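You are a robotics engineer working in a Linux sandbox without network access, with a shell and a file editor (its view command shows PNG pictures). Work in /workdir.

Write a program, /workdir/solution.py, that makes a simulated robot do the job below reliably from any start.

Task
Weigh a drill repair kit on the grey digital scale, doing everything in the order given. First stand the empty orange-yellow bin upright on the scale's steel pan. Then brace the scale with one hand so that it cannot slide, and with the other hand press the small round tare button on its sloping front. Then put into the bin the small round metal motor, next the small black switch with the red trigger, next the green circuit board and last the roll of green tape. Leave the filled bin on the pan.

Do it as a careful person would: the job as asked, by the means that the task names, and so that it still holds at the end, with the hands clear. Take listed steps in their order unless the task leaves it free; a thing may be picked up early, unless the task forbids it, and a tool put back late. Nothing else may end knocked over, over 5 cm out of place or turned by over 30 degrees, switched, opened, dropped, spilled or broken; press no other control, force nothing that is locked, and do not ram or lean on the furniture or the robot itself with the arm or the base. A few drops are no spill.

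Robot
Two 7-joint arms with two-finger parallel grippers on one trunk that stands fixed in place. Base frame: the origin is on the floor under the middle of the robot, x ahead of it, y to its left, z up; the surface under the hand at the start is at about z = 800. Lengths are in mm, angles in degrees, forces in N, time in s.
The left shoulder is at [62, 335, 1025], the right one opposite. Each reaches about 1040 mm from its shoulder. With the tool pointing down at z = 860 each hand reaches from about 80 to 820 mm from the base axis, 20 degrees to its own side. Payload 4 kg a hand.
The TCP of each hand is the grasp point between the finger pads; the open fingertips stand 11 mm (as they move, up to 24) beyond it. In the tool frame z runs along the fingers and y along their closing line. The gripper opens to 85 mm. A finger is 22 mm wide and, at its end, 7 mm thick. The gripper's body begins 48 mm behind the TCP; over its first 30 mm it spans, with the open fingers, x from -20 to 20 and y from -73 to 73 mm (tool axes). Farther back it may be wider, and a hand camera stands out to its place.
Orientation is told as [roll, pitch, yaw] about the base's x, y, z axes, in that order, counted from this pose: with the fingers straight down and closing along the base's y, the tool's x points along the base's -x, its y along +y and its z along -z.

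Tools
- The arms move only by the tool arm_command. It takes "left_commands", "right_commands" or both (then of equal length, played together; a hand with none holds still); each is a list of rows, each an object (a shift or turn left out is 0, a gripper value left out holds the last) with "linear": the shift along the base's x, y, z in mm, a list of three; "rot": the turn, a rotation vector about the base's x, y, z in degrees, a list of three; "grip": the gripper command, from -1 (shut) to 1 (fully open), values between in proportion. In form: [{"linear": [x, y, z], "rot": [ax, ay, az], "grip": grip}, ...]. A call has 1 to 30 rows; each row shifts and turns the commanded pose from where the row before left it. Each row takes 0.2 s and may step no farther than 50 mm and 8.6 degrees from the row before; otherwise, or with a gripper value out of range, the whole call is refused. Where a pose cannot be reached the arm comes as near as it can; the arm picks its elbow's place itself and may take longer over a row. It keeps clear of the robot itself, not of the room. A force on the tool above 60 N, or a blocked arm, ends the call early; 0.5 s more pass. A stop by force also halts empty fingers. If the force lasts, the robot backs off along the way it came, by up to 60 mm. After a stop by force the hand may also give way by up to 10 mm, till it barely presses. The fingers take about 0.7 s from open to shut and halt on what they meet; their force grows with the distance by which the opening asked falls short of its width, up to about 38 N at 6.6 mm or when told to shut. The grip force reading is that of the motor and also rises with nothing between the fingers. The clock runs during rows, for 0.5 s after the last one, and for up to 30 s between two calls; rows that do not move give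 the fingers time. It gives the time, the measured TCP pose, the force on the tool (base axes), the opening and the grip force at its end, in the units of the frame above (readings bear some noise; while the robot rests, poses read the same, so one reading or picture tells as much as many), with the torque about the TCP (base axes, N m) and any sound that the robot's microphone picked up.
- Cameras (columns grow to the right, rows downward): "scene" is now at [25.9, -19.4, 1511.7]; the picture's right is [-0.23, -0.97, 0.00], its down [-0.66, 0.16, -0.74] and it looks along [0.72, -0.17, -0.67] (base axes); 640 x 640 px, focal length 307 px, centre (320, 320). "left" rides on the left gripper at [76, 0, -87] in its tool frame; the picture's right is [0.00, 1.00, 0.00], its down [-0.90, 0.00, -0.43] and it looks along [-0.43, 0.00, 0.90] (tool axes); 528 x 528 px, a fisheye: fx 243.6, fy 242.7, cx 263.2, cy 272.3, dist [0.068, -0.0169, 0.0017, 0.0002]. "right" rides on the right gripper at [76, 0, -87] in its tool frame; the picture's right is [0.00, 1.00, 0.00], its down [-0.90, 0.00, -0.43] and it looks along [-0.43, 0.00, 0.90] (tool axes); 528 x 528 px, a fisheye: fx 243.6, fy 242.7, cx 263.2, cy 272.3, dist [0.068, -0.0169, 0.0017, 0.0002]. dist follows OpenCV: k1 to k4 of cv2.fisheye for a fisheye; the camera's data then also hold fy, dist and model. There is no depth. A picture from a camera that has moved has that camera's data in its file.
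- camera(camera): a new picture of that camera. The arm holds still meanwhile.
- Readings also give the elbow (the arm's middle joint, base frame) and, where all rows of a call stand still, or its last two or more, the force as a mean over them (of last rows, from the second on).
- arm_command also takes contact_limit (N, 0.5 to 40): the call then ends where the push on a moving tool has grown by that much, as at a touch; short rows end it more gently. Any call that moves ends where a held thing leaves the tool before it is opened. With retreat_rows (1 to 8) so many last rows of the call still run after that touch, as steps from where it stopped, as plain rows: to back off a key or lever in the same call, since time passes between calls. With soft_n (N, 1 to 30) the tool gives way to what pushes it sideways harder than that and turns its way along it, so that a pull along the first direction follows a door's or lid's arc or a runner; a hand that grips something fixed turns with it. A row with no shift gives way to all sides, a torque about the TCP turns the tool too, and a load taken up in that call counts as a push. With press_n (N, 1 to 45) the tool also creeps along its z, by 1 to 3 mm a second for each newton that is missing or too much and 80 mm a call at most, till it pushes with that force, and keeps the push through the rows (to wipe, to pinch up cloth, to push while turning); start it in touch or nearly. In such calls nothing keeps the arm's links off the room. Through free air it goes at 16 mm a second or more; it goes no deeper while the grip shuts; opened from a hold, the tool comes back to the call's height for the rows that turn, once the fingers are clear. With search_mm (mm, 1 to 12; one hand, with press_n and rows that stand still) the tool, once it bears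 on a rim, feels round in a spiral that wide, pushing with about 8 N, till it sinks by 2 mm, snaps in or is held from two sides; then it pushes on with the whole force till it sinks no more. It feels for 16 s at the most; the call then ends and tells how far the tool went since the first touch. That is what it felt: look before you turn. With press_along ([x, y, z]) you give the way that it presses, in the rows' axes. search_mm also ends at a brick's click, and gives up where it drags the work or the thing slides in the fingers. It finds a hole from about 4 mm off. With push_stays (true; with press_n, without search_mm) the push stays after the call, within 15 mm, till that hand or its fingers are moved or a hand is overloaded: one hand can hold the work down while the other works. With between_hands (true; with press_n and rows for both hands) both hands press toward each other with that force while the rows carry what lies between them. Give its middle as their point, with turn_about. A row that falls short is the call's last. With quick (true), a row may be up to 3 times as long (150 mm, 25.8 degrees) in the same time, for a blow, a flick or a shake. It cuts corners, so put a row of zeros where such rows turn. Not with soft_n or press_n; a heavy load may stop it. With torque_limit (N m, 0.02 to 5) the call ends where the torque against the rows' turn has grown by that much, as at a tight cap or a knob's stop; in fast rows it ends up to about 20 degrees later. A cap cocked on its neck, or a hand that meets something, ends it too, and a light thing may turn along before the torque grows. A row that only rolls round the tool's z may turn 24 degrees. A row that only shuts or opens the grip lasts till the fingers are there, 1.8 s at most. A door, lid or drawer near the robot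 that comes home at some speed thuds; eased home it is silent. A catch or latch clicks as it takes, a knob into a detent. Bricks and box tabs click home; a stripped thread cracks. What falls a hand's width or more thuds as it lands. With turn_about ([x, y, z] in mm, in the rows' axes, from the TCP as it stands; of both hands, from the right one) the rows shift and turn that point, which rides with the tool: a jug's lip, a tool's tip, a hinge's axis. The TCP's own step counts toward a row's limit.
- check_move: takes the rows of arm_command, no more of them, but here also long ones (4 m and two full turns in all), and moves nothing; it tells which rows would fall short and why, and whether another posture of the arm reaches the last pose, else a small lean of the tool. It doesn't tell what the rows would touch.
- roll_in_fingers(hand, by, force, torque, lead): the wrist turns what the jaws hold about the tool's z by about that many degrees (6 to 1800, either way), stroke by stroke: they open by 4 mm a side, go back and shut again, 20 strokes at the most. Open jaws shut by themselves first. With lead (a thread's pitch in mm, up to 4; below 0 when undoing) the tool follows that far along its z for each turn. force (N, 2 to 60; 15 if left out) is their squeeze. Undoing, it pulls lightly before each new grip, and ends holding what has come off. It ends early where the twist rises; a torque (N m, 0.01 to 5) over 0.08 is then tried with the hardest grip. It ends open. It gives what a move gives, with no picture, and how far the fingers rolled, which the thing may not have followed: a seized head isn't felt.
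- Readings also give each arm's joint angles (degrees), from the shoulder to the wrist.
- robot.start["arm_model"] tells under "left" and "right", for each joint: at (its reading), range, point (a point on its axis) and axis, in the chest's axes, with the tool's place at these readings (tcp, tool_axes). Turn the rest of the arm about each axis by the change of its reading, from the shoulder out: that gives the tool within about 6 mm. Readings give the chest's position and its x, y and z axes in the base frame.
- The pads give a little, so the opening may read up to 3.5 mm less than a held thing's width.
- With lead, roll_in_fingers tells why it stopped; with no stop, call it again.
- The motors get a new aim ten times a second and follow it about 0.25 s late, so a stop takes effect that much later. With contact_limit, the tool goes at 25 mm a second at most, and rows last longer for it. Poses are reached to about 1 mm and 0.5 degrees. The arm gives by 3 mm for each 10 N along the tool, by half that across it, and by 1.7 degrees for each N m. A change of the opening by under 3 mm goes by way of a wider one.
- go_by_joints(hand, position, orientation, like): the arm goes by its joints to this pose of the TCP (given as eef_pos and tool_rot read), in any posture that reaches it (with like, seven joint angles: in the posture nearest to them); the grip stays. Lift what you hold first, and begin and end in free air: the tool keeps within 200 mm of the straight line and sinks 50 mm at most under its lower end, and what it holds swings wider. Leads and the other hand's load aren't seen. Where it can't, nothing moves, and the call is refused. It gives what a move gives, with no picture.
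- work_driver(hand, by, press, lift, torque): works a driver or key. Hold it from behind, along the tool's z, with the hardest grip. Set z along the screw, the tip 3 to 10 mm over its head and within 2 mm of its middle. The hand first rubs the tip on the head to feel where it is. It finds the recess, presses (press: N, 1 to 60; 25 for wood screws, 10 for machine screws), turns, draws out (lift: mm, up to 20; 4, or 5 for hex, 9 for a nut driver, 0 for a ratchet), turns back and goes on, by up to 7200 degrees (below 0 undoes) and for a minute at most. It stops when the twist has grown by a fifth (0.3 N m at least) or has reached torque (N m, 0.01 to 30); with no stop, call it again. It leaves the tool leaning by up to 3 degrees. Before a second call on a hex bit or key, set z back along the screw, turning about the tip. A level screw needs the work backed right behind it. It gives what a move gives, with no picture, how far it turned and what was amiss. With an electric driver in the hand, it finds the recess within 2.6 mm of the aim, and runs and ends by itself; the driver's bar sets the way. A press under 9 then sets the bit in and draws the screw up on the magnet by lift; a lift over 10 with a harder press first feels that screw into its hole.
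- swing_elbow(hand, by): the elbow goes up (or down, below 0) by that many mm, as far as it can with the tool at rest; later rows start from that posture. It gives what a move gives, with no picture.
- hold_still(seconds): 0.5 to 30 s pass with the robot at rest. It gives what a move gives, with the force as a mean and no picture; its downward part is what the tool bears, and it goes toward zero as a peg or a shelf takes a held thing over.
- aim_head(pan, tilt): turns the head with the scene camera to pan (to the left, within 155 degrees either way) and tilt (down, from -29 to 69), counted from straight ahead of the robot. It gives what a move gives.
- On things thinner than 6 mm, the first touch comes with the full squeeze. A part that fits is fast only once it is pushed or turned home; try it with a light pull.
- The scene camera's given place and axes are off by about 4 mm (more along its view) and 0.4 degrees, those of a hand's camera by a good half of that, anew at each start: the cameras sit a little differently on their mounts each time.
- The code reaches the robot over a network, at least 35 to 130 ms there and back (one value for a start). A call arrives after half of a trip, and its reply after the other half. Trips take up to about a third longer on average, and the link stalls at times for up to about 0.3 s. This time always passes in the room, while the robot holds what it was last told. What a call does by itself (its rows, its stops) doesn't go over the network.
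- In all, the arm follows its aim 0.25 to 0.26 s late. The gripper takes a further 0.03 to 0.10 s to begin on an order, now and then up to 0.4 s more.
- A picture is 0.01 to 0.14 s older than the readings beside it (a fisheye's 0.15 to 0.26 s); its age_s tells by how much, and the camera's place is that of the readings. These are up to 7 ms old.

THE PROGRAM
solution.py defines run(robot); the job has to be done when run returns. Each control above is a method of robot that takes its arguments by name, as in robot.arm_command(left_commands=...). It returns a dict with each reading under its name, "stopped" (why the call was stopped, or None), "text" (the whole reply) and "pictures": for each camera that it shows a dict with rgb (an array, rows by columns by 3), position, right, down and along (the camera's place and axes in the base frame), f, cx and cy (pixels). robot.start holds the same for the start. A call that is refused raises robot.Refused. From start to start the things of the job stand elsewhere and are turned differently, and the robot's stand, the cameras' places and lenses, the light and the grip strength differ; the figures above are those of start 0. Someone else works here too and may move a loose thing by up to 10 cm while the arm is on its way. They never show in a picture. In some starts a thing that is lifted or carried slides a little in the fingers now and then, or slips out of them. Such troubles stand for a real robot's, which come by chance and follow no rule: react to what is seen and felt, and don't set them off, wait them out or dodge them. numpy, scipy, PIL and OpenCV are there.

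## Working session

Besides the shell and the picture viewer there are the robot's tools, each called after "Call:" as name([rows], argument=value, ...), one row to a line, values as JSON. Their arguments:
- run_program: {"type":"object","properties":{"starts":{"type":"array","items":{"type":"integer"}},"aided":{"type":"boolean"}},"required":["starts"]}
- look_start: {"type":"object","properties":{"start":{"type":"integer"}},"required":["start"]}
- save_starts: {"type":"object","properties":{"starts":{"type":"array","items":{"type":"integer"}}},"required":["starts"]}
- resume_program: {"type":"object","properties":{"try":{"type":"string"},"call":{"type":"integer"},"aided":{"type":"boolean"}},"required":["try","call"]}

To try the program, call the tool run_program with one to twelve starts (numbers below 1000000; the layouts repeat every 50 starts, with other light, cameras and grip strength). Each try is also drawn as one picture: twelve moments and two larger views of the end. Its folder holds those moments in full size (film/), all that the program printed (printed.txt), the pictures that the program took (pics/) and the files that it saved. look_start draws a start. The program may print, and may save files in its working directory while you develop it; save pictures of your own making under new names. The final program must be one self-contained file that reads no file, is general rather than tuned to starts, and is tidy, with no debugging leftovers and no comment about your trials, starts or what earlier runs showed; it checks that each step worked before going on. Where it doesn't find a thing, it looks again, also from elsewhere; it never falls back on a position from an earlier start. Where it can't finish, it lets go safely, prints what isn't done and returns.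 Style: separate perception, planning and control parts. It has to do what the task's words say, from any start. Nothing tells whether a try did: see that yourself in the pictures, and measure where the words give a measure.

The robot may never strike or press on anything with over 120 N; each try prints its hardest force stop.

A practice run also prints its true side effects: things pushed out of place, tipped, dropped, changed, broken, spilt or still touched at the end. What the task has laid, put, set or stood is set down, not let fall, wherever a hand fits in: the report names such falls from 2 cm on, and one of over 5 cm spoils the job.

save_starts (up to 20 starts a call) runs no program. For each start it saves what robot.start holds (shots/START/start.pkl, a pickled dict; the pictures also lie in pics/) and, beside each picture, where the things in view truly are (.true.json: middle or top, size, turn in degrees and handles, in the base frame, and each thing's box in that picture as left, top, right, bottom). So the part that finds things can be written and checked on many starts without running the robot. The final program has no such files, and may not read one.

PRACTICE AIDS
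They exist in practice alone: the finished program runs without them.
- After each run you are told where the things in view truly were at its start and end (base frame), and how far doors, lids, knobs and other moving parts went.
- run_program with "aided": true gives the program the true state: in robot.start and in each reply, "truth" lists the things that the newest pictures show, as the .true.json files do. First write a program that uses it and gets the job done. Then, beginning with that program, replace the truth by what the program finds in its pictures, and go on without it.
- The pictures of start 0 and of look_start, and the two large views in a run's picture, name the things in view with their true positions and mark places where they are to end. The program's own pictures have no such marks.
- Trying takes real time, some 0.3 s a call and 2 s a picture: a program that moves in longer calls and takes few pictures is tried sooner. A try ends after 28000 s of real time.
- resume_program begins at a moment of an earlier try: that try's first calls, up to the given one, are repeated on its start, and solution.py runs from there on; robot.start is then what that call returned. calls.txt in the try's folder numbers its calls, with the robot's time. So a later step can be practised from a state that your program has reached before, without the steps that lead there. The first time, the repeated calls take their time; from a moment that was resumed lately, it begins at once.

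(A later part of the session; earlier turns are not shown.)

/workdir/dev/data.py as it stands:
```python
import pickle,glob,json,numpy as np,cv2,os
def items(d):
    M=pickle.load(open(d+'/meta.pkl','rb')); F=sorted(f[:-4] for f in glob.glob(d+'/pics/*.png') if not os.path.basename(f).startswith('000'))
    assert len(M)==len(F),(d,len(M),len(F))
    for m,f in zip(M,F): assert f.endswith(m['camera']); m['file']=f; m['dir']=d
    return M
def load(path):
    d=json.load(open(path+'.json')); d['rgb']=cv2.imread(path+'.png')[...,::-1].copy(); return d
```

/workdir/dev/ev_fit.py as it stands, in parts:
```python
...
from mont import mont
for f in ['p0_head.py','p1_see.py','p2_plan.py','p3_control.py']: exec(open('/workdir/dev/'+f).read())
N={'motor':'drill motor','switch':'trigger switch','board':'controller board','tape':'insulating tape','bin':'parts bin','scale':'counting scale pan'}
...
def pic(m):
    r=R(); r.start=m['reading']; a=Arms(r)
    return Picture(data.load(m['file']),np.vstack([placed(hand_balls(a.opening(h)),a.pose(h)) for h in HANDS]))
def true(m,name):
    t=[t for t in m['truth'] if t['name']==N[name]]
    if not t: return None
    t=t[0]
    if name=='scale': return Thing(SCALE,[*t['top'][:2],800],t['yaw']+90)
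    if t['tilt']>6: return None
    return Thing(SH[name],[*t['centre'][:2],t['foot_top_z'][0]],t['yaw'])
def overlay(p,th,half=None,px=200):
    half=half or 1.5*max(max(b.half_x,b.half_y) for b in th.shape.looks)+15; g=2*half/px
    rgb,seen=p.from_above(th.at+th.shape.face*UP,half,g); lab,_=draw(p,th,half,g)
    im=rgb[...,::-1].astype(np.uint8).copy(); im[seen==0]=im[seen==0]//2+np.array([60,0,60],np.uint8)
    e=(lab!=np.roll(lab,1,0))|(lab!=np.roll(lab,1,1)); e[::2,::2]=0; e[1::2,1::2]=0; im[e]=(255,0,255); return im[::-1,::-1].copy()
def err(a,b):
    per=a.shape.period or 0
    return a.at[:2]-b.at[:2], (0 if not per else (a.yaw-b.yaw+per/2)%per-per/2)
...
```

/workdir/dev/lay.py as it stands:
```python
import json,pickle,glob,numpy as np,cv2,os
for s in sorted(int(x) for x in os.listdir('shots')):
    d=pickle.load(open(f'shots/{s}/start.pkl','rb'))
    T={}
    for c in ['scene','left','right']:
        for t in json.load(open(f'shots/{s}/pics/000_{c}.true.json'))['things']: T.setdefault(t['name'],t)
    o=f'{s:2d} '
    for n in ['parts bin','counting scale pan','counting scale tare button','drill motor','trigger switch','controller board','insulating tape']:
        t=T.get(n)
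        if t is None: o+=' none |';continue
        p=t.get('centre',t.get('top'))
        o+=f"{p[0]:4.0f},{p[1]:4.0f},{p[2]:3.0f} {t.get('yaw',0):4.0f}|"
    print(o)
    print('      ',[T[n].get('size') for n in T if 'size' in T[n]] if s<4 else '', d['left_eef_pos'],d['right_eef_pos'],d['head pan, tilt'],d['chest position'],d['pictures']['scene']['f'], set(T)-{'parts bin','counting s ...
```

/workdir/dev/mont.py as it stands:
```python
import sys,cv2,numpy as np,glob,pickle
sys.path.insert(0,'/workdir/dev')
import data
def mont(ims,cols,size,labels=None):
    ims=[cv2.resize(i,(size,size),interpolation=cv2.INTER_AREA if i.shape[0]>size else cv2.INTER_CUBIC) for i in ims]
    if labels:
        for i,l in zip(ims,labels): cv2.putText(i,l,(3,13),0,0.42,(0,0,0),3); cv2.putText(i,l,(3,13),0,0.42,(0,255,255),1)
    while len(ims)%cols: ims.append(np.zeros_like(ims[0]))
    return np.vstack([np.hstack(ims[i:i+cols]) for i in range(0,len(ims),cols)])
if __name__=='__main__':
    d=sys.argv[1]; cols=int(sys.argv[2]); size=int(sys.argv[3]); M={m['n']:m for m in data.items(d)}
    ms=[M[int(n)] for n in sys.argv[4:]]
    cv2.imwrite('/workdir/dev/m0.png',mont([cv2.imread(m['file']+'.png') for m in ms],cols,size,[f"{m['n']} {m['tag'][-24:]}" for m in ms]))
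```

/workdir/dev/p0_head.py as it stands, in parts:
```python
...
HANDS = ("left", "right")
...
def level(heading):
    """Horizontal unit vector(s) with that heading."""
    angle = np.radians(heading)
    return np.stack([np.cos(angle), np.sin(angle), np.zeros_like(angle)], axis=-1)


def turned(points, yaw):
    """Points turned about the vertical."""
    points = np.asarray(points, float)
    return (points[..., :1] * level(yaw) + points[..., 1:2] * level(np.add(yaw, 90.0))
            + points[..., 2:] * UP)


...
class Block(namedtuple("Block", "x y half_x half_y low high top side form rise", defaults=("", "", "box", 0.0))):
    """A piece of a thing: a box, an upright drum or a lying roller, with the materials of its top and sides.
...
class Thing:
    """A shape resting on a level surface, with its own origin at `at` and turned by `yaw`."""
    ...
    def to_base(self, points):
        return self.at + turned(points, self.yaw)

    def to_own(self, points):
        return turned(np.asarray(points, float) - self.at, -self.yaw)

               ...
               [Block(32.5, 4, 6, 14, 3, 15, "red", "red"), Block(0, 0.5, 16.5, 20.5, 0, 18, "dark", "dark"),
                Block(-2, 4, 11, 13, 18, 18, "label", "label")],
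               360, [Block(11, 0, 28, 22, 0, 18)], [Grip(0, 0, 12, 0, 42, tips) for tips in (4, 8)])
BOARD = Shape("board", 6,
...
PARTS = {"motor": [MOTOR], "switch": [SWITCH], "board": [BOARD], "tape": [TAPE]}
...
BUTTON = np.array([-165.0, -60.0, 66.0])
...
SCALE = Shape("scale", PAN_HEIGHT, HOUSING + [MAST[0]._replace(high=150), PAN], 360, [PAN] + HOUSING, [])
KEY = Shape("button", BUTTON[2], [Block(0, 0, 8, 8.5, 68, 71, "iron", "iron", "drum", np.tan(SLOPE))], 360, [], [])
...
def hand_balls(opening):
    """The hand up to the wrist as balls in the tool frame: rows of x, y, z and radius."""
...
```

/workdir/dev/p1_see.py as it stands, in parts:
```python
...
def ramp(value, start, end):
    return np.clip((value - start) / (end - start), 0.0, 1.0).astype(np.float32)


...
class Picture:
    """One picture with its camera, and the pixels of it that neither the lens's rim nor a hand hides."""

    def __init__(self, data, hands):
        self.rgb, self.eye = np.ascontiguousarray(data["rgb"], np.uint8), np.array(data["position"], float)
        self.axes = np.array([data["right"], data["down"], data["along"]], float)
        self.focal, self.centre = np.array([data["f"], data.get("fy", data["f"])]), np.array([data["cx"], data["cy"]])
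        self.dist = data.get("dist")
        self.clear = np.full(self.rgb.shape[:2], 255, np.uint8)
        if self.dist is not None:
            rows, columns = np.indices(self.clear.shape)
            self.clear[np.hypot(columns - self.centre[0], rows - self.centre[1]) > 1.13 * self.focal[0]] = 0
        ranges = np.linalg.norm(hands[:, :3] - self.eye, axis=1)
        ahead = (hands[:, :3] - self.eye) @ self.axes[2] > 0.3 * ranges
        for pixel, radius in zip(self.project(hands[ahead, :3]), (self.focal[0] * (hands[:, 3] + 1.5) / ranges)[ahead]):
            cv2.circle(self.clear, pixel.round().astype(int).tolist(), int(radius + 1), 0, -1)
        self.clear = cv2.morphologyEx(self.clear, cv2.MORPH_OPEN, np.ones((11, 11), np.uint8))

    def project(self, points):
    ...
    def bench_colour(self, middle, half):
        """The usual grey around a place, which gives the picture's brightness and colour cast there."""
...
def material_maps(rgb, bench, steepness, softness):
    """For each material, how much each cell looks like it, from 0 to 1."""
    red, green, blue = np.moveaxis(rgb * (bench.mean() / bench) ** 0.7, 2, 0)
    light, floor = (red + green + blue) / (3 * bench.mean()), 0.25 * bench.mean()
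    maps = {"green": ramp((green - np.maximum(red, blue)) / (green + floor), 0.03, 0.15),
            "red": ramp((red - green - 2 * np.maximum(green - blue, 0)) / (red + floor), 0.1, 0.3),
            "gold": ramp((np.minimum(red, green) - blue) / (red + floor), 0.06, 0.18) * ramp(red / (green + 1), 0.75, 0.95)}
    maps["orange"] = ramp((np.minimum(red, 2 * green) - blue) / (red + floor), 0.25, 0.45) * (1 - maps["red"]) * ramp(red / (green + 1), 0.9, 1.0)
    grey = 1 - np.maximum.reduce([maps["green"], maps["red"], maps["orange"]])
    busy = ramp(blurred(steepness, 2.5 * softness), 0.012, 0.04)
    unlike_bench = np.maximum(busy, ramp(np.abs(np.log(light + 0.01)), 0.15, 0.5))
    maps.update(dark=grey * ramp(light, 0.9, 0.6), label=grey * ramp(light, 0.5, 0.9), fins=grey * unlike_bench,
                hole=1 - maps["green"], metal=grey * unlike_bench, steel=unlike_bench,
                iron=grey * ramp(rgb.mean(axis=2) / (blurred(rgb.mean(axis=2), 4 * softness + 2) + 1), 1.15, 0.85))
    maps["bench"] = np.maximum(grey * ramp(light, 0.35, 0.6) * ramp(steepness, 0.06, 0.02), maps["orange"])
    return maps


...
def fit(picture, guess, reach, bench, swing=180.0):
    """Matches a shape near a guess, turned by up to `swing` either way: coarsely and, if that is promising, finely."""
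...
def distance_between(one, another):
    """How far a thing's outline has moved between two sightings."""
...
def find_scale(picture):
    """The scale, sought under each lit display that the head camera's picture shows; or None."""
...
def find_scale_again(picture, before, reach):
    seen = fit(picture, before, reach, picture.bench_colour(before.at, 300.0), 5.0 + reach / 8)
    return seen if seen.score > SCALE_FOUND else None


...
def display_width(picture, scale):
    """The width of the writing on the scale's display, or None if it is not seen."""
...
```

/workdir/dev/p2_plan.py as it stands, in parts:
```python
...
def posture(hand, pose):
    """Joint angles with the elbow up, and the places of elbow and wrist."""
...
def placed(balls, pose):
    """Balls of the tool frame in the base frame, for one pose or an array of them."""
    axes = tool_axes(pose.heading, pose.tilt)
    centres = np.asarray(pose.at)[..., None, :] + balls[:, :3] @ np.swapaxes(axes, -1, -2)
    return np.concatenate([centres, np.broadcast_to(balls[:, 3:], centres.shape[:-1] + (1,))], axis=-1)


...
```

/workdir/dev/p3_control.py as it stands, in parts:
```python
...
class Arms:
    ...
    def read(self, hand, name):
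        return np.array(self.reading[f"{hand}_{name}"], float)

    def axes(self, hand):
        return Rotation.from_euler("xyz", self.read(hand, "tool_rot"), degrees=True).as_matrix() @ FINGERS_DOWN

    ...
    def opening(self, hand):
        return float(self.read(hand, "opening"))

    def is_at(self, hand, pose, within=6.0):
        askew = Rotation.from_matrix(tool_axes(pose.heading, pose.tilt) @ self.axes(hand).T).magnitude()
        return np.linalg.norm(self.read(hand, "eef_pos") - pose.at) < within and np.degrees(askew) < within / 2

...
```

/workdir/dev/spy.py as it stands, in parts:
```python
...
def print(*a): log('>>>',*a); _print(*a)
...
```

```bash
cd /workdir && python3 dev/lay.py | grep -v "^      " 
```

```text
 0  396,-364,825  -12| 712, -36,905  -97| 542, -74,864    0| 336,  -3,828   72| 459, 219,809  153| 311,-214,809    5| 415, -97,809   81|
 1  528,-331,825  -63| 911, 117,905  -84| 755,  40,864    0| 607, 451,828  116| 456, 332,809  -45| 488,-104,809  -66| 592,  43,809  142|
 2  565,-196,825 -173| 750, 268,905  -90| 586, 208,864    0| 454, 330,828  -58| 464, 394,809 -115| 408, -30,809   93| 521,  30,809  -28|
 3  368,-318,825   51| 616, 262,905  -86| 457, 191,864    0| 310, 302,828   45| 308, 235,809  -35| 342,  33,809 -158| 298, 143,809 -163|
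 4  728,-327,825  164| 900, 125,905  -90| 736,  65,864    0| 536, 247,828 -106| 601, 331,809  -17| 490,-261,809  144| 488, 106,809   22|
 5  373,-169,825   68| 750, 317,905  -90| 586, 257,864    0| 511, 423,828  102| 308, 187,809    7| 475, 235,809  -72| 395, 440,809  148|
 6  598,-298,825   90| 744, 273,905  -95| 576, 226,864    0| 400, 210,828  178| 550,  57,809  173| 462,  31,809 -165| 331,  54,809   -3|
 7  574,-264,825   44| 700,  74,905  -90| 536,  14,864    0| 404, 320,828 -163| 250, 174,809  143| 359,-311,809   -2| 400,-135,809  -98|
 8  621,-286,825   94| 950, 187,905  -90| 786, 127,864    0| 500, 196,828    6| 709, 331,809  -86| 690,-101,809   88| 693,  85,809 -113|
 9  315,-254,825   16| 743,  42,905  -87| 583, -26,864    0| 248, 146,829 -129| 367, 162,809   17| 432,  60,809   91| 256, -68,810 -169|
10  421,-169,825  149| 801,-112,905 -100| 629,-141,864    0| 423, 235,828  138| 535,  28,809  106| 352,  97,809  -76| 447, 112,809  -44|
11  643,-381,825  126| 850,  78,905  -90| none | 513, 256,828  -52| 496, 105,809  179| 658,-156,809  -53| 436,  17,809 -113|
12  425,-332,825   75| 750, 102,905  -90| 586,  42,864    0| 407,  66,828  149| 450, 239,809    9| 319, -85,809   84| 462,-114,809 -108|
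13  620,-407,825 -131| 796,  48,905  -93| 630,  -4,864    0| 550, 274,828 -149| 355, 122,809   97| 369,-278,809  -97| 472,-108,809  169|
14  739, -65,825  -56| 920, 431,905  -83| 765, 351,864    0| 575, 584,828  107| 502, 610,809 -122| 556, 183,809  126| 622, 347,809    2|
15  532,-433,825   48| 886, 126,905  -88| 725,  59,864    0| 611, 285,828  110| 427,  27,809  126| 624, -92,809   -1| 600,  92,809  162|
16  642,-265,825  167| 795,  53,905  -95| 627,   8,864    0| 411, 209,828  -47| 535, 214,809   39| 358,-267,809  -49| 520,  75,809  -39|
17  646,-254,825  -34| 791, 155,905  -97| 621, 116,864    0| 504, 244,828  109| 493,  28,809  160| 432, -81,809 -167| 413, 287,809   -1|
18  497,-344,825    5| 824,  66,905  -84| none | 318, 192,828 -179| 291, 381,809  -86| 578,-169,809   94| 477, 155,809  -77|
19  410,-325,825 -153| 610,  63,905  -90| 446,   4,864    0| 509, 447,828   66| 341, 419,809  -48| 358,   9,809  166| 331, 108,809   73|
20  347,-268,825  -57| 647, 264,905  -86| 489, 192,864    0| 276, 342,828  -20| 365,   2,809 -144| 275, -26,809   45| 516, -53,809  133|
21  652,-304,825  174| 866, 252,905 -104| 693, 232,864    0| 530, 326,828  119| 383, 221,809  173| 536,  87,809   46| 361,  91,810  116|
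22  695,-345,825   -5| 832, 206,905 -104| 659, 187,864    0| 482, 448,828   22| 465,  56,809 -171| 586,-176,809 -160| 544, 170,809 -178|
23  472,-466,825  153| 700, -49,905  -90| 536,-109,864    0| 385,  83,828  -35| 442,-108,809   40| 256,-392,809 -158| 461,-280,809   80|
24  975,-137,825   45| 839, 152,905  -45| 765,  -6,864    0| 577, 181,828 -171| 418, -26,809  111| 716,-179,809    3| 587,-195,809 -100|
25  588,-530,825  -70| 644,  63,905  -98| 474,  26,864    0| 262, 186,828   60| 411,-176,809   80| 263,-438,809  -84| 533,-173,809   37|
26  506,-288,825  118| 674, 206,905 -105| 501, 190,864    0| 307, 250,828 -112| 388, 167,809 -173| 401, -90,809   78| 260, 119,810 -165|
27  821,-305,825  121| 900,  75,905  -90| 736,  15,864    0| 644, 329,828  -25| 659, 160,809 -168| 575, -70,809   14| 617,  46,809   96|
28  680,-389,825  -13| 816, -57,905  -92| 651,-112,864    0| 400, 333,828  -70| 398,-178,809   -6| 499,-447,809   24| 447, -96,809   69|
29  642,-370,825   96| 771,  50,905  -90| 607, -10,864    0| 304, 287,828 -156| 359, 115,809 -151| 460,-189,809  156| 474,  31,809 -138|
30  659,-409,825 -154| 750, -58,905  -90| 586,-118,864    0| 621, 215,828  -21| 519, 123,809   -4| 335,-292,809   20| 421,-137,809 -127|
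31  461,-306,825  -51| 825,  62,905  -98| 654,  27,864    0| 425, 353,828   77| 390,  88,809  -90| 474,  69,809  -67| 486, 190,809  -13|
32  527,-465,825   50| 774, -14,905  -95| 606, -59,864    0| 484, 324,828   91| 268,   9,809   44| 344,-346,809 -122| 477,-142,809  157|
33  528,-314,825 -107| 934,  30,905  -85| 776, -43,864    0| 687, 299,828 -141| 459,  13,809 -102| 648,-148,809 -169| 631,  77,809   91|
34  525,-366,825  113| 739, -42,905  -99| 568, -77,864    0| 352, 331,828   -9| 246, 335,809 -156| 358,-139,809   34| 357, 223,809   -3|
35  592,-393,825  169| 700, 102,905  -90| 536,  42,864    0| 366, 158,828  160| 393, 232,809 -163| 350,-126,809  149| 402,  35,809 -164|
36  672,-356,825  -60| 858,  62,905  -94| 691,  14,864    0| 414, 194,828 -177| 480, 321,809  121| 502,-354,809  156| 420, -50,809   62|
37  658,-401,825 -130| 853,  22,905  -88| 691, -43,864    0| 436, 415,828   51| 577, 312,809 -155| 524,-210,809   95| 571, 167,809  113|
38  451,-237,825   54| 800, 185,905  -90| 636, 125,864    0| 679, 389,828 -107| 448, 363,809 -111| 430,  81,809   95| 536, -24,809   87|
39  506,-274,825    7| 750, 217,905  -90| 586, 157,864    0| 473, 189,828   93| 335, 349,809  151| 300,-179,809  -82| 407,  -6,809 -123|
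40  609,-326,825  165| 732, 162,905  -95| 564, 117,864    0| 453, 266,828   71| 457, 419,809  -71| 254, 186,809  128| 367,-140,809  -80|
41  973, -26,825  -60| 795, 236,905  -45| 722,  78,864    0| 445,  20,828  -41| 513,  46,809  -63| 707,-128,809   -1| 639,  37,809  -57|
42  489,-295,825  -63| 738,  94,905  -87| 578,  25,864    0| 443, 152,828  -19| 471, 285,809  -98| 370, -80,809 -167| 437,  44,809    1|
43  557,-330,825  -45| 867,  77,905  -96| 698,  33,864    0| 600, 347,828  110| 371, 136,809  166| 371,-224,809  -29| 514, -83,809 -151|
44  595,-180,825  167| 700, 125,905  -90| 536,  65,864    0| 322, 247,828 -179| 444, 163,809 -127| 369,-143,809 -164| 412,   4,809  -30|
45  536,-212,825   21| 760, 334,905  -84| 603, 258,864    0| 294, 398,829 -114| 457, 251,809  -48| 438, 152,809 -102| 452, 337,809 -113|
46  964, -85,825  -52| 711, 279,905  -45| 638, 121,864    0| 346, 101,828   26| 417, 139,809   35| 656,-115,809   87| 562,  11,809  168|
47  545,-397,825 -101| 630, 176,905 -104| 457, 157,864    0| 336, 193,828   58| 285, 115,809    5| 464,-144,809   76| 327, -11,809   -7|
48  553,-242,825   99| 758, 166,905 -104| 585, 148,864    0| 561, 437,828   62| 427, 400,809 -128| 377,-295,809   17| 458, 116,809   56|
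49  431,-257,825  -88| 656, 150,905  -90| 492,  90,864    0| 278, 395,828   27| 371, 290,809 -153| 411, -75,809  -47| 311,  84,809  160|
```

```bash
cd /workdir/dev && cat > ev_again.py <<'EOF'
import sys; args=sys.argv[1:]
exec(open('/workdir/dev/ev_fit.py').read().split("if __name__")[0])
import pickle
rng=np.random.default_rng(1); out=[]
def do(kind,m,n,t,false=False):
    p=pic(m); g=Thing(t.shape,t.at+[*rng.uniform(-9,9,2),0],t.yaw+rng.uniform(-10,10))
    b=p.bench_colour(t.at,200.); t0=time.time()
    f=fit(p,g,18,b,20); e,a=err(f,t); dt=time.time()-t0
    fs=[]
    if false:
        for w in (0,120,240):
            g=Thing(t.shape,t.at+(75 if n!='bin' else 40)*level(w+t.yaw),t.yaw); fs.append(fit(p,g,18,b,20).score)
    out.append(dict(kind=kind,name=n,run=m['dir'],n=m['n'],e=np.hypot(*e),a=0 if n=='motor' else a,s=f.score,terms=f.terms,fs=fs,dt=dt))
for d in args:
    M=data.items(d); prev=None; k=0
    for i,m in enumerate(M):
        r=m['reading']; c=m['camera']; tag=m['tag']; k=k+1 if tag==prev else 0; prev=tag
        if c=='scene':
            if tag=='tare/check_scale' or i==len(M)-1:
                t=true(m,'bin')
                if t: do('scene-pan' if i<len(M)-1 else 'scene-full',m,'bin',t,True)
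            if i==len(M)-1:
                for n in PARTS:
                    t=true(m,n)
                    if t: do('scene-inbin',m,n,t)
            continue
        tcp=np.array(r[c+'_eef_pos'])
        if tag.endswith('/pick'):
            cand=[(np.linalg.norm(true(m,n).at[:2]-tcp[:2]),n) for n in (['bin'] if tag.startswith('stand') else PARTS) if true(m,n)]
            if cand and min(cand)[0]<(130 if tag.startswith('stand') else 30): n=min(cand)[1]; do(f'pick{min(k,2)}',m,n,true(m,n),k==0)
        if tag.endswith('carry_and_set') and tag.startswith('put') and true(m,'bin') and np.linalg.norm(true(m,'bin').at[:2]-tcp[:2])<130:
            held=r[c+'_grip_force']>8
            do('over-held' if held else 'over-free',m,'bin',true(m,'bin'),True)
            if not held:
                for n in PARTS:
                    t=true(m,n)
                    if t and t.at[2]>890: do('inbin' if np.linalg.norm(t.at[:2]-tcp[:2])<35 else 'inbin-old',m,n,t)
        if tag=='stand_bin_on_pan/carry_and_set' and r[c+'_grip_force']<5 and true(m,'bin'): do('placed',m,'bin',true(m,'bin'),True)
pickle.dump(out,open(f'/workdir/dev/again_{args[0][-2:]}.pkl','wb'))
EOF
cat > rep_again.py <<'EOF'
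import pickle,glob,numpy as np,sys
O=[o for f in glob.glob('/workdir/dev/again_*.pkl') for o in pickle.load(open(f,'rb'))]
for key in sorted({(o['kind'],o['name']) for o in O}):
    L=[o for o in O if (o['kind'],o['name'])==key]; s=np.array([o['s'] for o in L]); e=np.array([o['e'] for o in L]); a=np.abs([o['a'] for o in L]); fs=[x for o in L for x in o['fs']]
    w=L[s.argmin()]; we=L[e.argmax()]
    print(f"{key[0]:11s}{key[1]:7s} n{len(L):3d} s {s.min():.2f} {np.median(s):.2f} | e {np.median(e):.1f} {e.max():.1f} a {np.median(a):.1f} {a.max():.1f} | false {max(fs) if fs else 0:.2f} | worst {w['run'][-7:]}:{w['n']} e:{we['run'][-7:]}:{we['n']} dt {np.mean([o['dt'] for o in L]):.2f}")
EOF
export OMP_NUM_THREADS=1 OPENBLAS_NUM_THREADS=1; rm -f again_*.pkl
(python3 ev_again.py ../runs/007_start{0,1,2,3} ../runs/008_start{4,5,6,7} &  python3 ev_again.py ../runs/008_start{9,10,11,12,13,14,15,16}; wait); python3 rep_again.py
```

```text
inbin      board   n 15 s 0.38 0.60 | e 2.0 3.9 a 0.5 1.0 | false 0.00 | worst _start3:105 e:start12:104 dt 0.24
inbin      motor   n 19 s 0.41 0.67 | e 1.3 4.5 a 0.0 0.0 | false 0.00 | worst _start2:126 e:start12:68 dt 0.19
inbin      switch  n 15 s 0.61 0.66 | e 1.4 4.4 a 0.6 2.9 | false 0.00 | worst start15:88 e:start13:88 dt 0.26
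inbin      tape    n 14 s 0.65 0.69 | e 1.9 4.1 a 0.0 0.0 | false 0.00 | worst _start4:124 e:_start3:123 dt 0.06
inbin-old  board   n 15 s 0.34 0.55 | e 2.0 7.4 a 0.5 2.9 | false 0.00 | worst _start1:126 e:_start5:141 dt 0.26
inbin-old  motor   n 45 s 0.21 0.64 | e 2.3 24.8 a 0.0 0.0 | false 0.00 | worst _start6:105 e:_start5:141 dt 0.29
inbin-old  switch  n 30 s 0.38 0.61 | e 2.1 5.3 a 0.8 5.8 | false 0.00 | worst _start0:107 e:start12:104 dt 0.23
over-free  bin     n 64 s 0.48 0.67 | e 2.3 12.1 a 0.3 2.4 | false 0.70 | worst start15:68 e:_start4:69 dt 0.45
over-held  bin     n 64 s 0.33 0.63 | e 2.7 9.2 a 0.3 2.1 | false 0.66 | worst _start1:121 e:start16:63 dt 0.45
pick0      bin     n 16 s 0.61 0.70 | e 3.1 6.0 a 0.4 0.7 | false 0.74 | worst _start5:11 e:_start5:11 dt 0.45
pick0      board   n 14 s 0.55 0.61 | e 1.7 3.9 a 0.6 1.7 | false 0.17 | worst _start0:92 e:start15:93 dt 0.27
pick0      motor   n 15 s 0.59 0.66 | e 1.8 3.6 a 0.0 0.0 | false 0.37 | worst _start9:55 e:start15:53 dt 0.18
pick0      switch  n 16 s 0.57 0.66 | e 2.2 6.4 a 0.5 1.5 | false 0.33 | worst _start5:72 e:start12:71 dt 0.23
pick0      tape    n 17 s 0.68 0.72 | e 1.8 3.8 a 0.0 0.0 | false 0.14 | worst _start4:109 e:start16:107 dt 0.05
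pick1      bin     n 16 s 0.57 0.68 | e 2.5 8.3 a 0.4 0.8 | false 0.00 | worst _start5:13 e:start10:14 dt 0.46
pick1      board   n 16 s 0.55 0.60 | e 1.7 3.6 a 0.7 2.8 | false 0.00 | worst _start0:94 e:start15:95 dt 0.25
pick1      motor   n 15 s 0.54 0.66 | e 1.9 4.1 a 0.0 0.0 | false 0.00 | worst _start9:57 e:_start3:56 dt 0.18
pick1      switch  n 16 s 0.56 0.65 | e 1.8 6.7 a 0.8 1.5 | false 0.00 | worst _start5:74 e:start12:73 dt 0.24
pick1      tape    n 17 s 0.66 0.72 | e 2.1 3.3 a 0.0 0.0 | false 0.00 | worst _start1:113 e:start12:109 dt 0.06
pick2      bin     n 16 s 0.59 0.72 | e 2.7 6.7 a 0.3 1.0 | false 0.00 | worst _start5:16 e:_start5:16 dt 0.48
pick2      board   n 14 s 0.52 0.59 | e 1.6 3.7 a 0.7 2.8 | false 0.00 | worst _start5:95 e:start12:94 dt 0.24
pick2      motor   n 18 s 0.56 0.63 | e 1.7 3.5 a 0.0 0.0 | false 0.00 | worst _start5:59 e:start15:58 dt 0.20
pick2      switch  n 16 s 0.47 0.60 | e 1.8 12.7 a 0.6 3.4 | false 0.00 | worst _start5:77 e:start12:76 dt 0.27
pick2      tape    n 17 s 0.62 0.71 | e 1.8 3.3 a 0.0 0.0 | false 0.00 | worst _start1:116 e:start12:112 dt 0.06
placed     bin     n 16 s 0.47 0.72 | e 3.4 11.6 a 0.2 2.5 | false 0.70 | worst start15:26 e:start16:26 dt 0.48
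scene-full bin     n 16 s 0.60 0.66 | e 7.8 17.6 a 0.5 1.3 | false 0.72 | worst start13:129 e:start15:130 dt 0.40
scene-inbinboard   n 15 s 0.13 0.21 | e 10.9 24.9 a 5.4 24.6 | false 0.00 | worst start15:130 e:_start1:128 dt 0.09
scene-inbinmotor   n 16 s 0.22 0.54 | e 8.5 24.3 a 0.0 0.0 | false 0.00 | worst _start2:128 e:_start2:128 dt 0.29
scene-inbinswitch  n 15 s 0.09 0.41 | e 9.6 19.5 a 2.6 26.7 | false 0.00 | worst start14:126 e:start15:130 dt 0.13
scene-inbintape    n 14 s 0.18 0.37 | e 8.2 17.1 a 0.0 0.0 | false 0.00 | worst _start4:127 e:start15:130 dt 0.04
scene-pan  bin     n 16 s 0.65 0.71 | e 7.7 17.0 a 0.4 1.8 | false 0.76 | worst start13:29 e:start15:28 dt 0.42
```

```bash
cd /workdir/dev && cat > show_fit.py <<'EOF'
import sys; args=sys.argv[1:]
exec(open('/workdir/dev/ev_fit.py').read().split("if __name__")[0])
ims=[];labs=[]
for a in args:
    s,n,name=a.split(':'); d=glob.glob(f'/workdir/runs/*_start{s}')[-1] if '_' not in s else '/workdir/runs/'+s
    d=sorted(x for x in glob.glob(f'/workdir/runs/*_start{s}'))[-1] if '_' not in s else d
    m=[m for m in data.items(d) if m['n']==int(n)][0]; p=pic(m); t=true(m,name)
    f=fit(p,Thing(t.shape,t.at+[4,-5,0],t.yaw+4),18,p.bench_colour(t.at,200.),20); e,an=err(f,t)
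    print(a,np.round(e,1),round(an,1),round(f.score,2),f.terms,'eye',np.round(p.eye-t.at))
    ims+=[p.rgb[...,::-1].copy(),overlay(p,f,px=400)]; labs+=[a,f'{f.score:.2f}']
cv2.imwrite('/workdir/dev/m0.png',mont(ims,4,400,labs))
EOF
python3 show_fit.py 16:26:bin 4:69:bin 16:63:bin 1:121:bin 12:76:switch 10:14:bin
```

```text
16:26:bin [-10.7   2.9] -0.4 0.51 {'edges': 0.39, 'bench': 0.88, 'orange': 0.53} eye [ -11. -103.  236.]
4:69:bin [-2.8  8.6] 0.2 0.59 {'edges': 0.49, 'bench': 0.85, 'orange': 0.61} eye [ 31.  49. 245.]
16:63:bin [-2.8 -1.6] 1.9 0.49 {'edges': 0.37, 'bench': 0.86, 'orange': 0.49} eye [ 24. -69. 245.]
1:121:bin [ 0.6 -1.6] -0.4 0.32 {'edges': 0.21, 'bench': 0.78, 'orange': 0.31} eye [ 14. -37. 218.]
12:76:switch [-12.6  -5. ] 1.7 0.56 {'edges': 0.41, 'bench': 0.54, 'red': 0.91, 'dark': 0.74, 'label': 0.93} eye [105.  17.  85.]
10:14:bin [0.6 2.9] 0.2 0.62 {'edges': 0.5, 'bench': 0.67, 'orange': 0.91} eye [106. -19. 187.]
```

View /workdir/dev/m0.png

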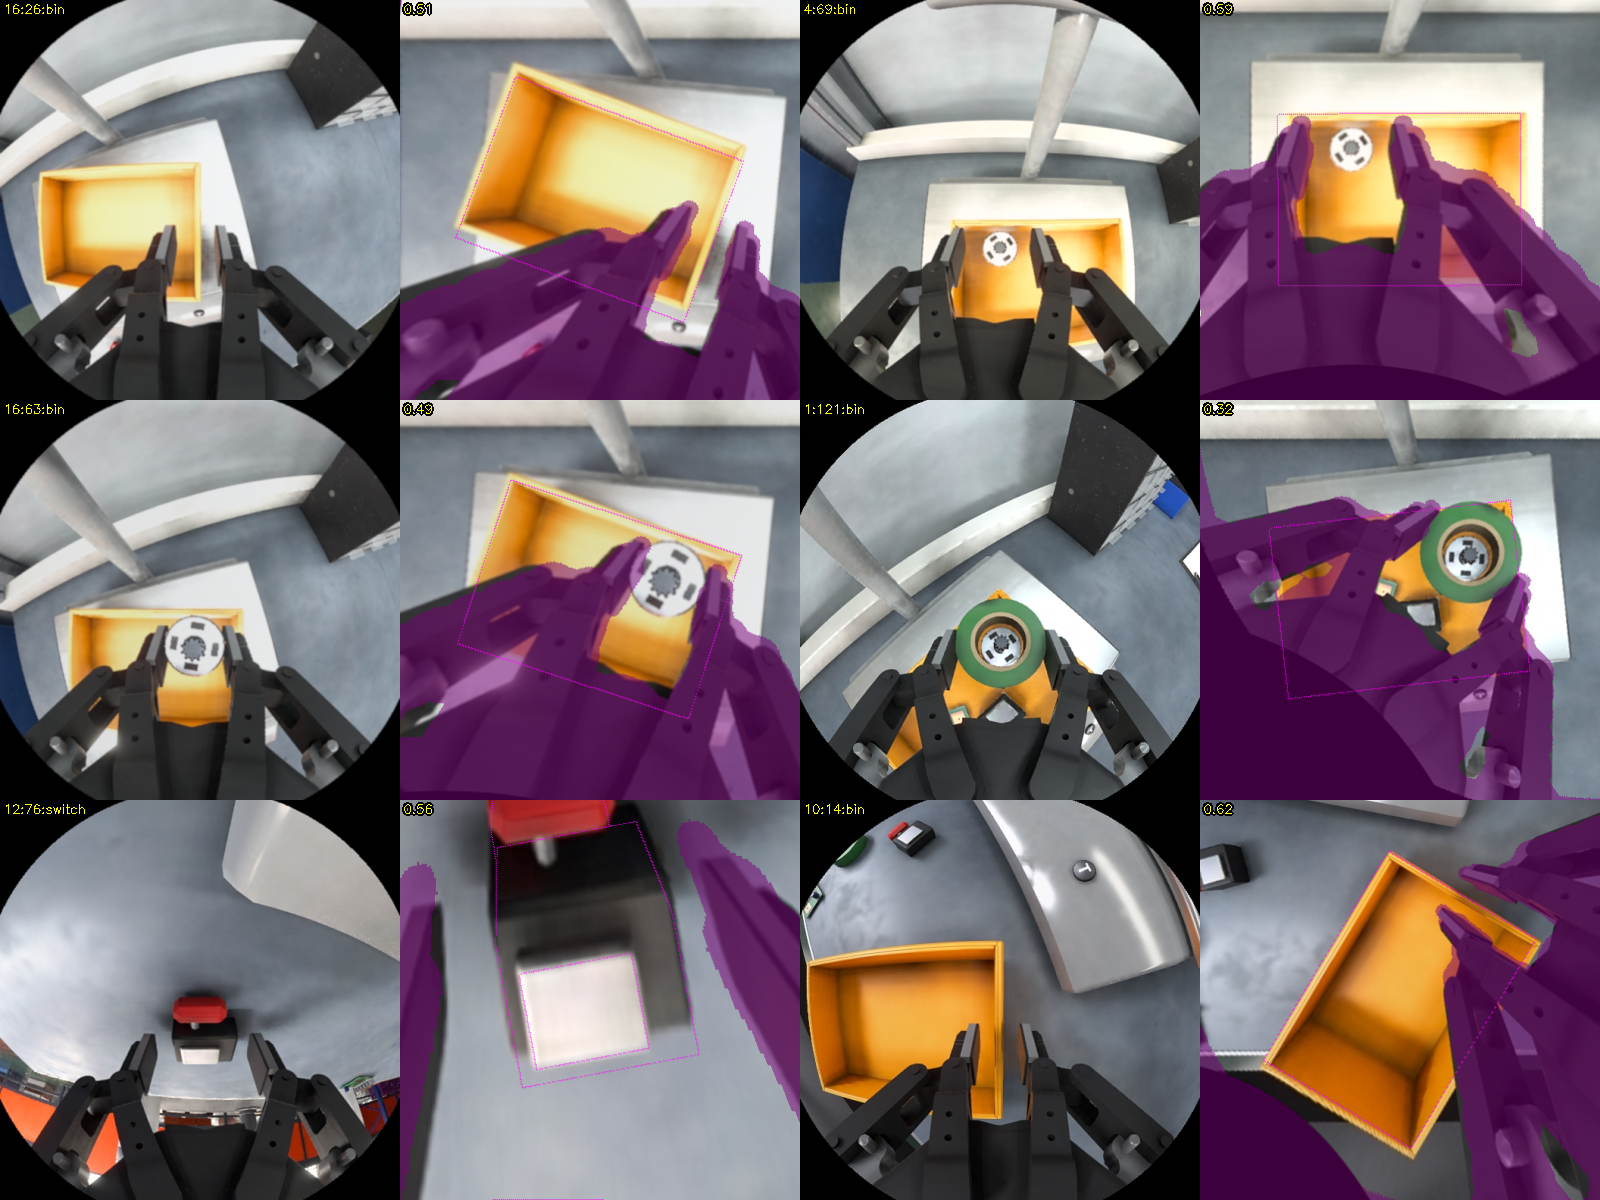

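```bash
cd /workdir/dev && cat > show_true.py <<'EOF'
import sys; args=sys.argv[1:]
exec(open('/workdir/dev/ev_fit.py').read().split("if __name__")[0])
name=args[0]; ims=[];labs=[]
for d in sorted(glob.glob('/workdir/runs/00[78]*')):
    M=[m for m in data.items(d) if m['tag']=='put_into_bin/pick' and true(m,name) and np.linalg.norm(true(m,name).at[:2]-m['reading'][m['camera']+'_eef_pos'][:2])<25]
    if not M: continue
    m=M[0]; p=pic(m); t=true(m,name); im=overlay(p,t,half=50,px=250)
    R_=cv2.getRotationMatrix2D((125,125),-t.yaw,1); ims.append(cv2.warpAffine(im,R_,(251,251))); labs.append(d[-7:]+f" {np.round(t.to_own(p.eye)).astype(int)}")
cv2.imwrite('/workdir/dev/m0.png',mont(ims,6,250,labs))
EOF
python3 show_true.py switch; python3 - <<'EOF'
import sys; sys.path.insert(0,'/workdir/dev')
import data,cv2,numpy as np
m=[m for m in data.items('/workdir/runs/008_start16') if m['n']==26][0]
im=data.load(m['file'])['rgb']
print(im[205:235:2,150]); print(im[260,150],im[190,260],im[200,400])
EOF
```

```text
[[170 165 161]
 [167 162 159]
 [169 164 160]
 [173 166 162]
 [176 167 161]
 [179 164 156]
 [197 171 135]
 [233 212 145]
 [242 237 174]
 [238 238 182]
 [239 239 184]
 [238 237 172]
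 [237 234 165]
 [239 228 155]
 [241 219 139]]
[237 232 166] [235 238 240] [162 172 184]
```

View /workdir/dev/m0.png

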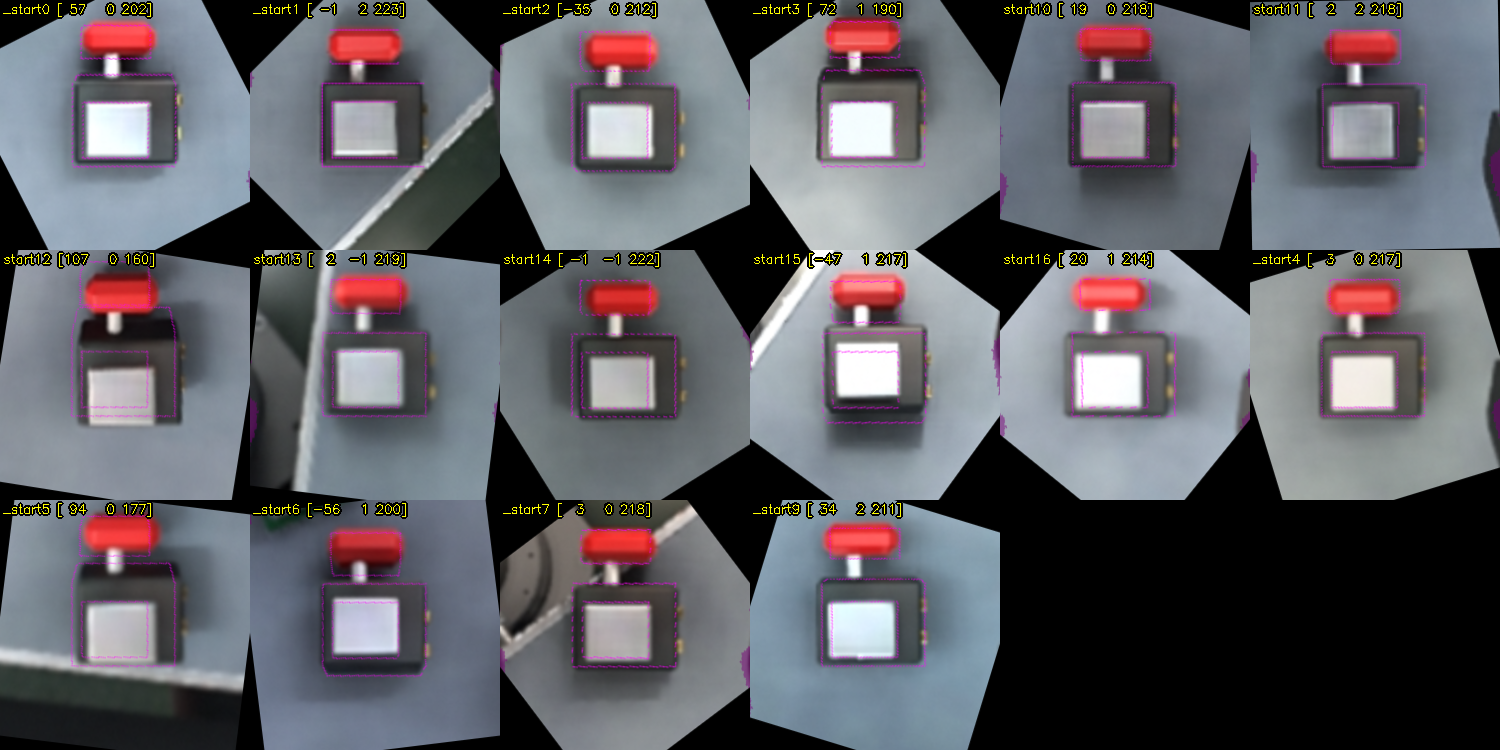

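```bash
cd /workdir/dev && cp p0_head.py p0_head.bak && cp p1_see.py p1_see.bak && cp p2_plan.py p2_plan.bak && cp p4_job.py p4_job.bak && python3 - <<'EOF'
import re
def sub(f,a,b,n=1):
    s=open(f).read(); assert s.count(a)>=1,(f,a); open(f,'w').write(s.replace(a,b) if n==0 else s.replace(a,b,n))
sub('p0_head.py','Block(-2, 4, 11, 13, 18, 18, "label", "label")],\n               360, [Block(11, 0, 28, 22, 0, 18)]','Block(-1.5, 3.7, 10.8, 12.5, 18, 21.5, "plate", "plate")],\n               360, [Block(11, 0, 28, 22, 0, 21)]')
sub('p1_see.py','"label"','"plate"',0); sub('p1_see.py','label=grey','plate=grey')
sub('p1_see.py','''    maps["orange"] = ramp((np.minimum(red, 2 * green) - blue) / (red + floor), 0.25, 0.45) * (1 - maps["red"]) * ramp(red / (green + 1), 0.9, 1.0)
''','''    warmth = (np.minimum(red, 2 * green) - blue) / (red + floor) * (1 + ramp(rgb[..., 1], 170, 230))
    maps["orange"] = ramp(warmth, 0.25, 0.45) * (1 - maps["red"]) * ramp(red / (green + 1), 0.85, 0.95)
''')
sub('p1_see.py','''        ranges = np.linalg.norm(hands[:, :3] - self.eye, axis=1)
        ahead = (hands[:, :3] - self.eye) @ self.axes[2] > 0.3 * ranges
        for pixel, radius in zip(self.project(hands[ahead, :3]), (self.focal[0] * (hands[:, 3] + 1.5) / ranges)[ahead]):
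''','''        self.hide(robot_balls)

    def hide(self, balls):
        """Marks what lies behind these balls as unseen."""
        ranges = np.linalg.norm(balls[:, :3] - self.eye, axis=1)
        ahead = (balls[:, :3] - self.eye) @ self.axes[2] > 0.3 * ranges
        for pixel, radius in zip(self.project(balls[ahead, :3]), (self.focal[0] * (balls[:, 3] + 1.5) / ranges)[ahead]):
''')
sub('p1_see.py','def __init__(self, data, hands):','def __init__(self, data, robot_balls):')
sub('p1_see.py',"neither the lens's rim nor a hand hides","neither the lens's rim nor the robot hides")
sub('p3_control.py','''    def is_at(self, hand''','''    def balls(self):
        """The room that the hands and forearms take, as balls in the base frame."""
        balls = []
        for hand in HANDS:
            pose = self.pose(hand)
            forearm = np.linspace(posture(hand, pose)[2], self.read(hand, "elbow"), 8)
            balls += [placed(hand_balls(self.opening(hand)), pose), np.column_stack([forearm, np.full(8, 48.0)])]
        return np.vstack(balls)

    def is_at(self, hand''')
sub('ev_fit.py',"np.vstack([placed(hand_balls(a.opening(h)),a.pose(h)) for h in HANDS])","a.balls()")
EOF
cat > ev_more.py <<'EOF'
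import sys; args=sys.argv[1:]
exec(open('/workdir/dev/ev_fit.py').read().split("if __name__")[0])
for d in args:
    M=data.items(d); o=d[-7:]; s0=find_scale(pic(M[0])); t=true(M[0],'scale')
    for m in M:
        if m['tag']=='stand_bin_on_pan/check_scale':
            s=find_scale_again(pic(m),s0,25); e,a=err(s,t); o+=f' hand {np.hypot(*e):.0f}/{a:.1f} s{s.score:.2f}'; sh=s
        if m['camera']=='scene' and (m['tag'] in('stand_bin_on_pan/carry_and_set','tare/check_scale') or m is M[-1]):
            s=find_scale_again(pic(m),s0,20); o+=f' |d{distance_between(s,s0):.0f} s{s.score:.2f}'
    f=[find_scale_again(pic(M[0]),Thing(SCALE,s0.at+60*level(w),s0.yaw),20).score for w in (0,90,180,270)]; o+=f' false {max(f):.2f}'
    T=[m for m in M if m['tag']=='tare' and m['camera']!='scene']
    for m in (T[0],T[2]):
        p=pic(m); g=Thing(KEY,sh.to_base([*BUTTON[:2],0.]),sh.yaw); b=p.bench_colour(g.at,200.); s=fit(p,g,22.,b,0.); e=turned(s.at-t.to_base([*BUTTON[:2],0.]),-t.yaw)
        f=fit(p,Thing(KEY,sh.to_base([-165,20,0.]),sh.yaw),22.,b,0.)
        o+=f' | key {e[0]:.1f},{e[1]:.1f} s{s.score:.2f} ({f.score:.2f})'
    w=[display_width(pic(x),sh) for x in M if x['camera']=='scene' and x['tag'].startswith('tare')]
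    print(o,'|',[None if v is None else int(v) for v in (w[0],w[-1])],flush=True)
EOF
export OMP_NUM_THREADS=1 OPENBLAS_NUM_THREADS=1
(python3 ev_more.py ../runs/007_start{0,1,2,3} ../runs/008_start{4,5,6,7} &  python3 ev_more.py ../runs/008_start{9,10,11,12,13,14,15,16}; wait)
```

```text
_start0 hand 2/-0.0 s0.50 |d0 s0.55 |d0 s0.55 |d0 s0.54 false 0.39 | key 0.6,1.2 s0.76 (0.36) | key 0.6,1.2 s0.75 (0.42) | [76, 56]
_start9 hand 5/0.2 s0.59 |d0 s0.65 |d0 s0.63 |d0 s0.61 false 0.42 | key 2.8,-3.0 s0.71 (0.30) | key 2.0,-3.0 s0.69 (0.15) | [75, 40]
_start1 hand 5/1.0 s0.42 |d2 s0.57 |d2 s0.56 |d0 s0.53 false 0.36 | key -0.6,0.0 s0.74 (0.25) | key -0.6,0.0 s0.73 (0.24) | [75, 42]
start10 hand 4/-0.4 s0.60 |d2 s0.65 |d2 s0.62 |d2 s0.61 false 0.41 | key 1.9,2.0 s0.75 (0.40) | key 2.0,1.2 s0.72 (0.33) | [77, 45]
_start2 hand 3/0.0 s0.57 |d2 s0.62 |d2 s0.60 |d2 s0.60 false 0.30 | key 3.0,3.3 s0.75 (0.38) | key 3.0,1.7 s0.71 (0.43) | [79, 44]
start11 hand 3/-0.6 s0.59 |d0 s0.65 |d0 s0.63 |d0 s0.63 false 0.41 | key 4.7,-2.6 s0.73 (0.31) | key 4.7,-1.0 s0.73 (0.42) | [78, 44]
_start3 hand 4/0.3 s0.64 |d3 s0.65 |d4 s0.62 |d4 s0.62 false 0.24 | key 2.5,-1.2 s0.76 (0.38) | key 2.5,-0.4 s0.75 (0.43) | [87, 46]
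start12 hand 3/0.0 s0.56 |d0 s0.67 |d0 s0.64 |d0 s0.64 false 0.45 | key 2.8,0.5 s0.76 (0.13) | key 3.6,0.5 s0.74 (0.38) | [79, 45]
_start4 hand 3/-1.2 s0.47 |d2 s0.68 |d2 s0.65 |d2 s0.65 false 0.39 | key 1.1,-0.8 s0.73 (0.29) | key 1.1,-0.8 s0.73 (0.43) | [75, 43]
start13 hand 5/-0.2 s0.63 |d2 s0.63 |d0 s0.62 |d2 s0.63 false 0.43 | key 4.1,-3.2 s0.70 (0.42) | key 4.1,-3.2 s0.71 (0.39) | [83, 45]
_start5 hand 2/0.0 s0.59 |d0 s0.61 |d0 s0.59 |d0 s0.60 false 0.33 | key 3.1,-1.3 s0.78 (0.14) | key 3.1,-1.3 s0.75 (0.38) | [80, 49]
start14 hand 5/0.6 s0.47 |d0 s0.57 |d0 s0.54 |d0 s0.52 false 0.32 | key 4.0,-0.7 s0.69 (0.36) | key 2.2,-2.1 s0.66 (0.33) | [80, 49]
_start6 hand 2/0.6 s0.61 |d1 s0.59 |d1 s0.56 |d1 s0.57 false 0.38 | key 1.8,-0.5 s0.76 (0.36) | key 2.8,-2.0 s0.70 (0.38) | [84, 49]
start15 hand 4/0.4 s0.56 |d0 s0.66 |d0 s0.66 |d0 s0.65 false 0.36 | key 5.0,2.0 s0.77 (0.32) | key 4.9,-0.3 s0.74 (0.44) | [74, 40]
_start7 hand 4/0.0 s0.55 |d2 s0.70 |d2 s0.68 |d2 s0.67 false 0.48 | key 1.6,-0.7 s0.75 (0.28) | key 1.6,-0.7 s0.72 (0.40) | [77, 43]
start16 hand 5/-0.2 s0.57 |d2 s0.58 |d2 s0.56 |d2 s0.56 false 0.41 | key 4.7,2.2 s0.75 (0.38) | key 5.5,2.3 s0.73 (0.30) | [75, 42]
```

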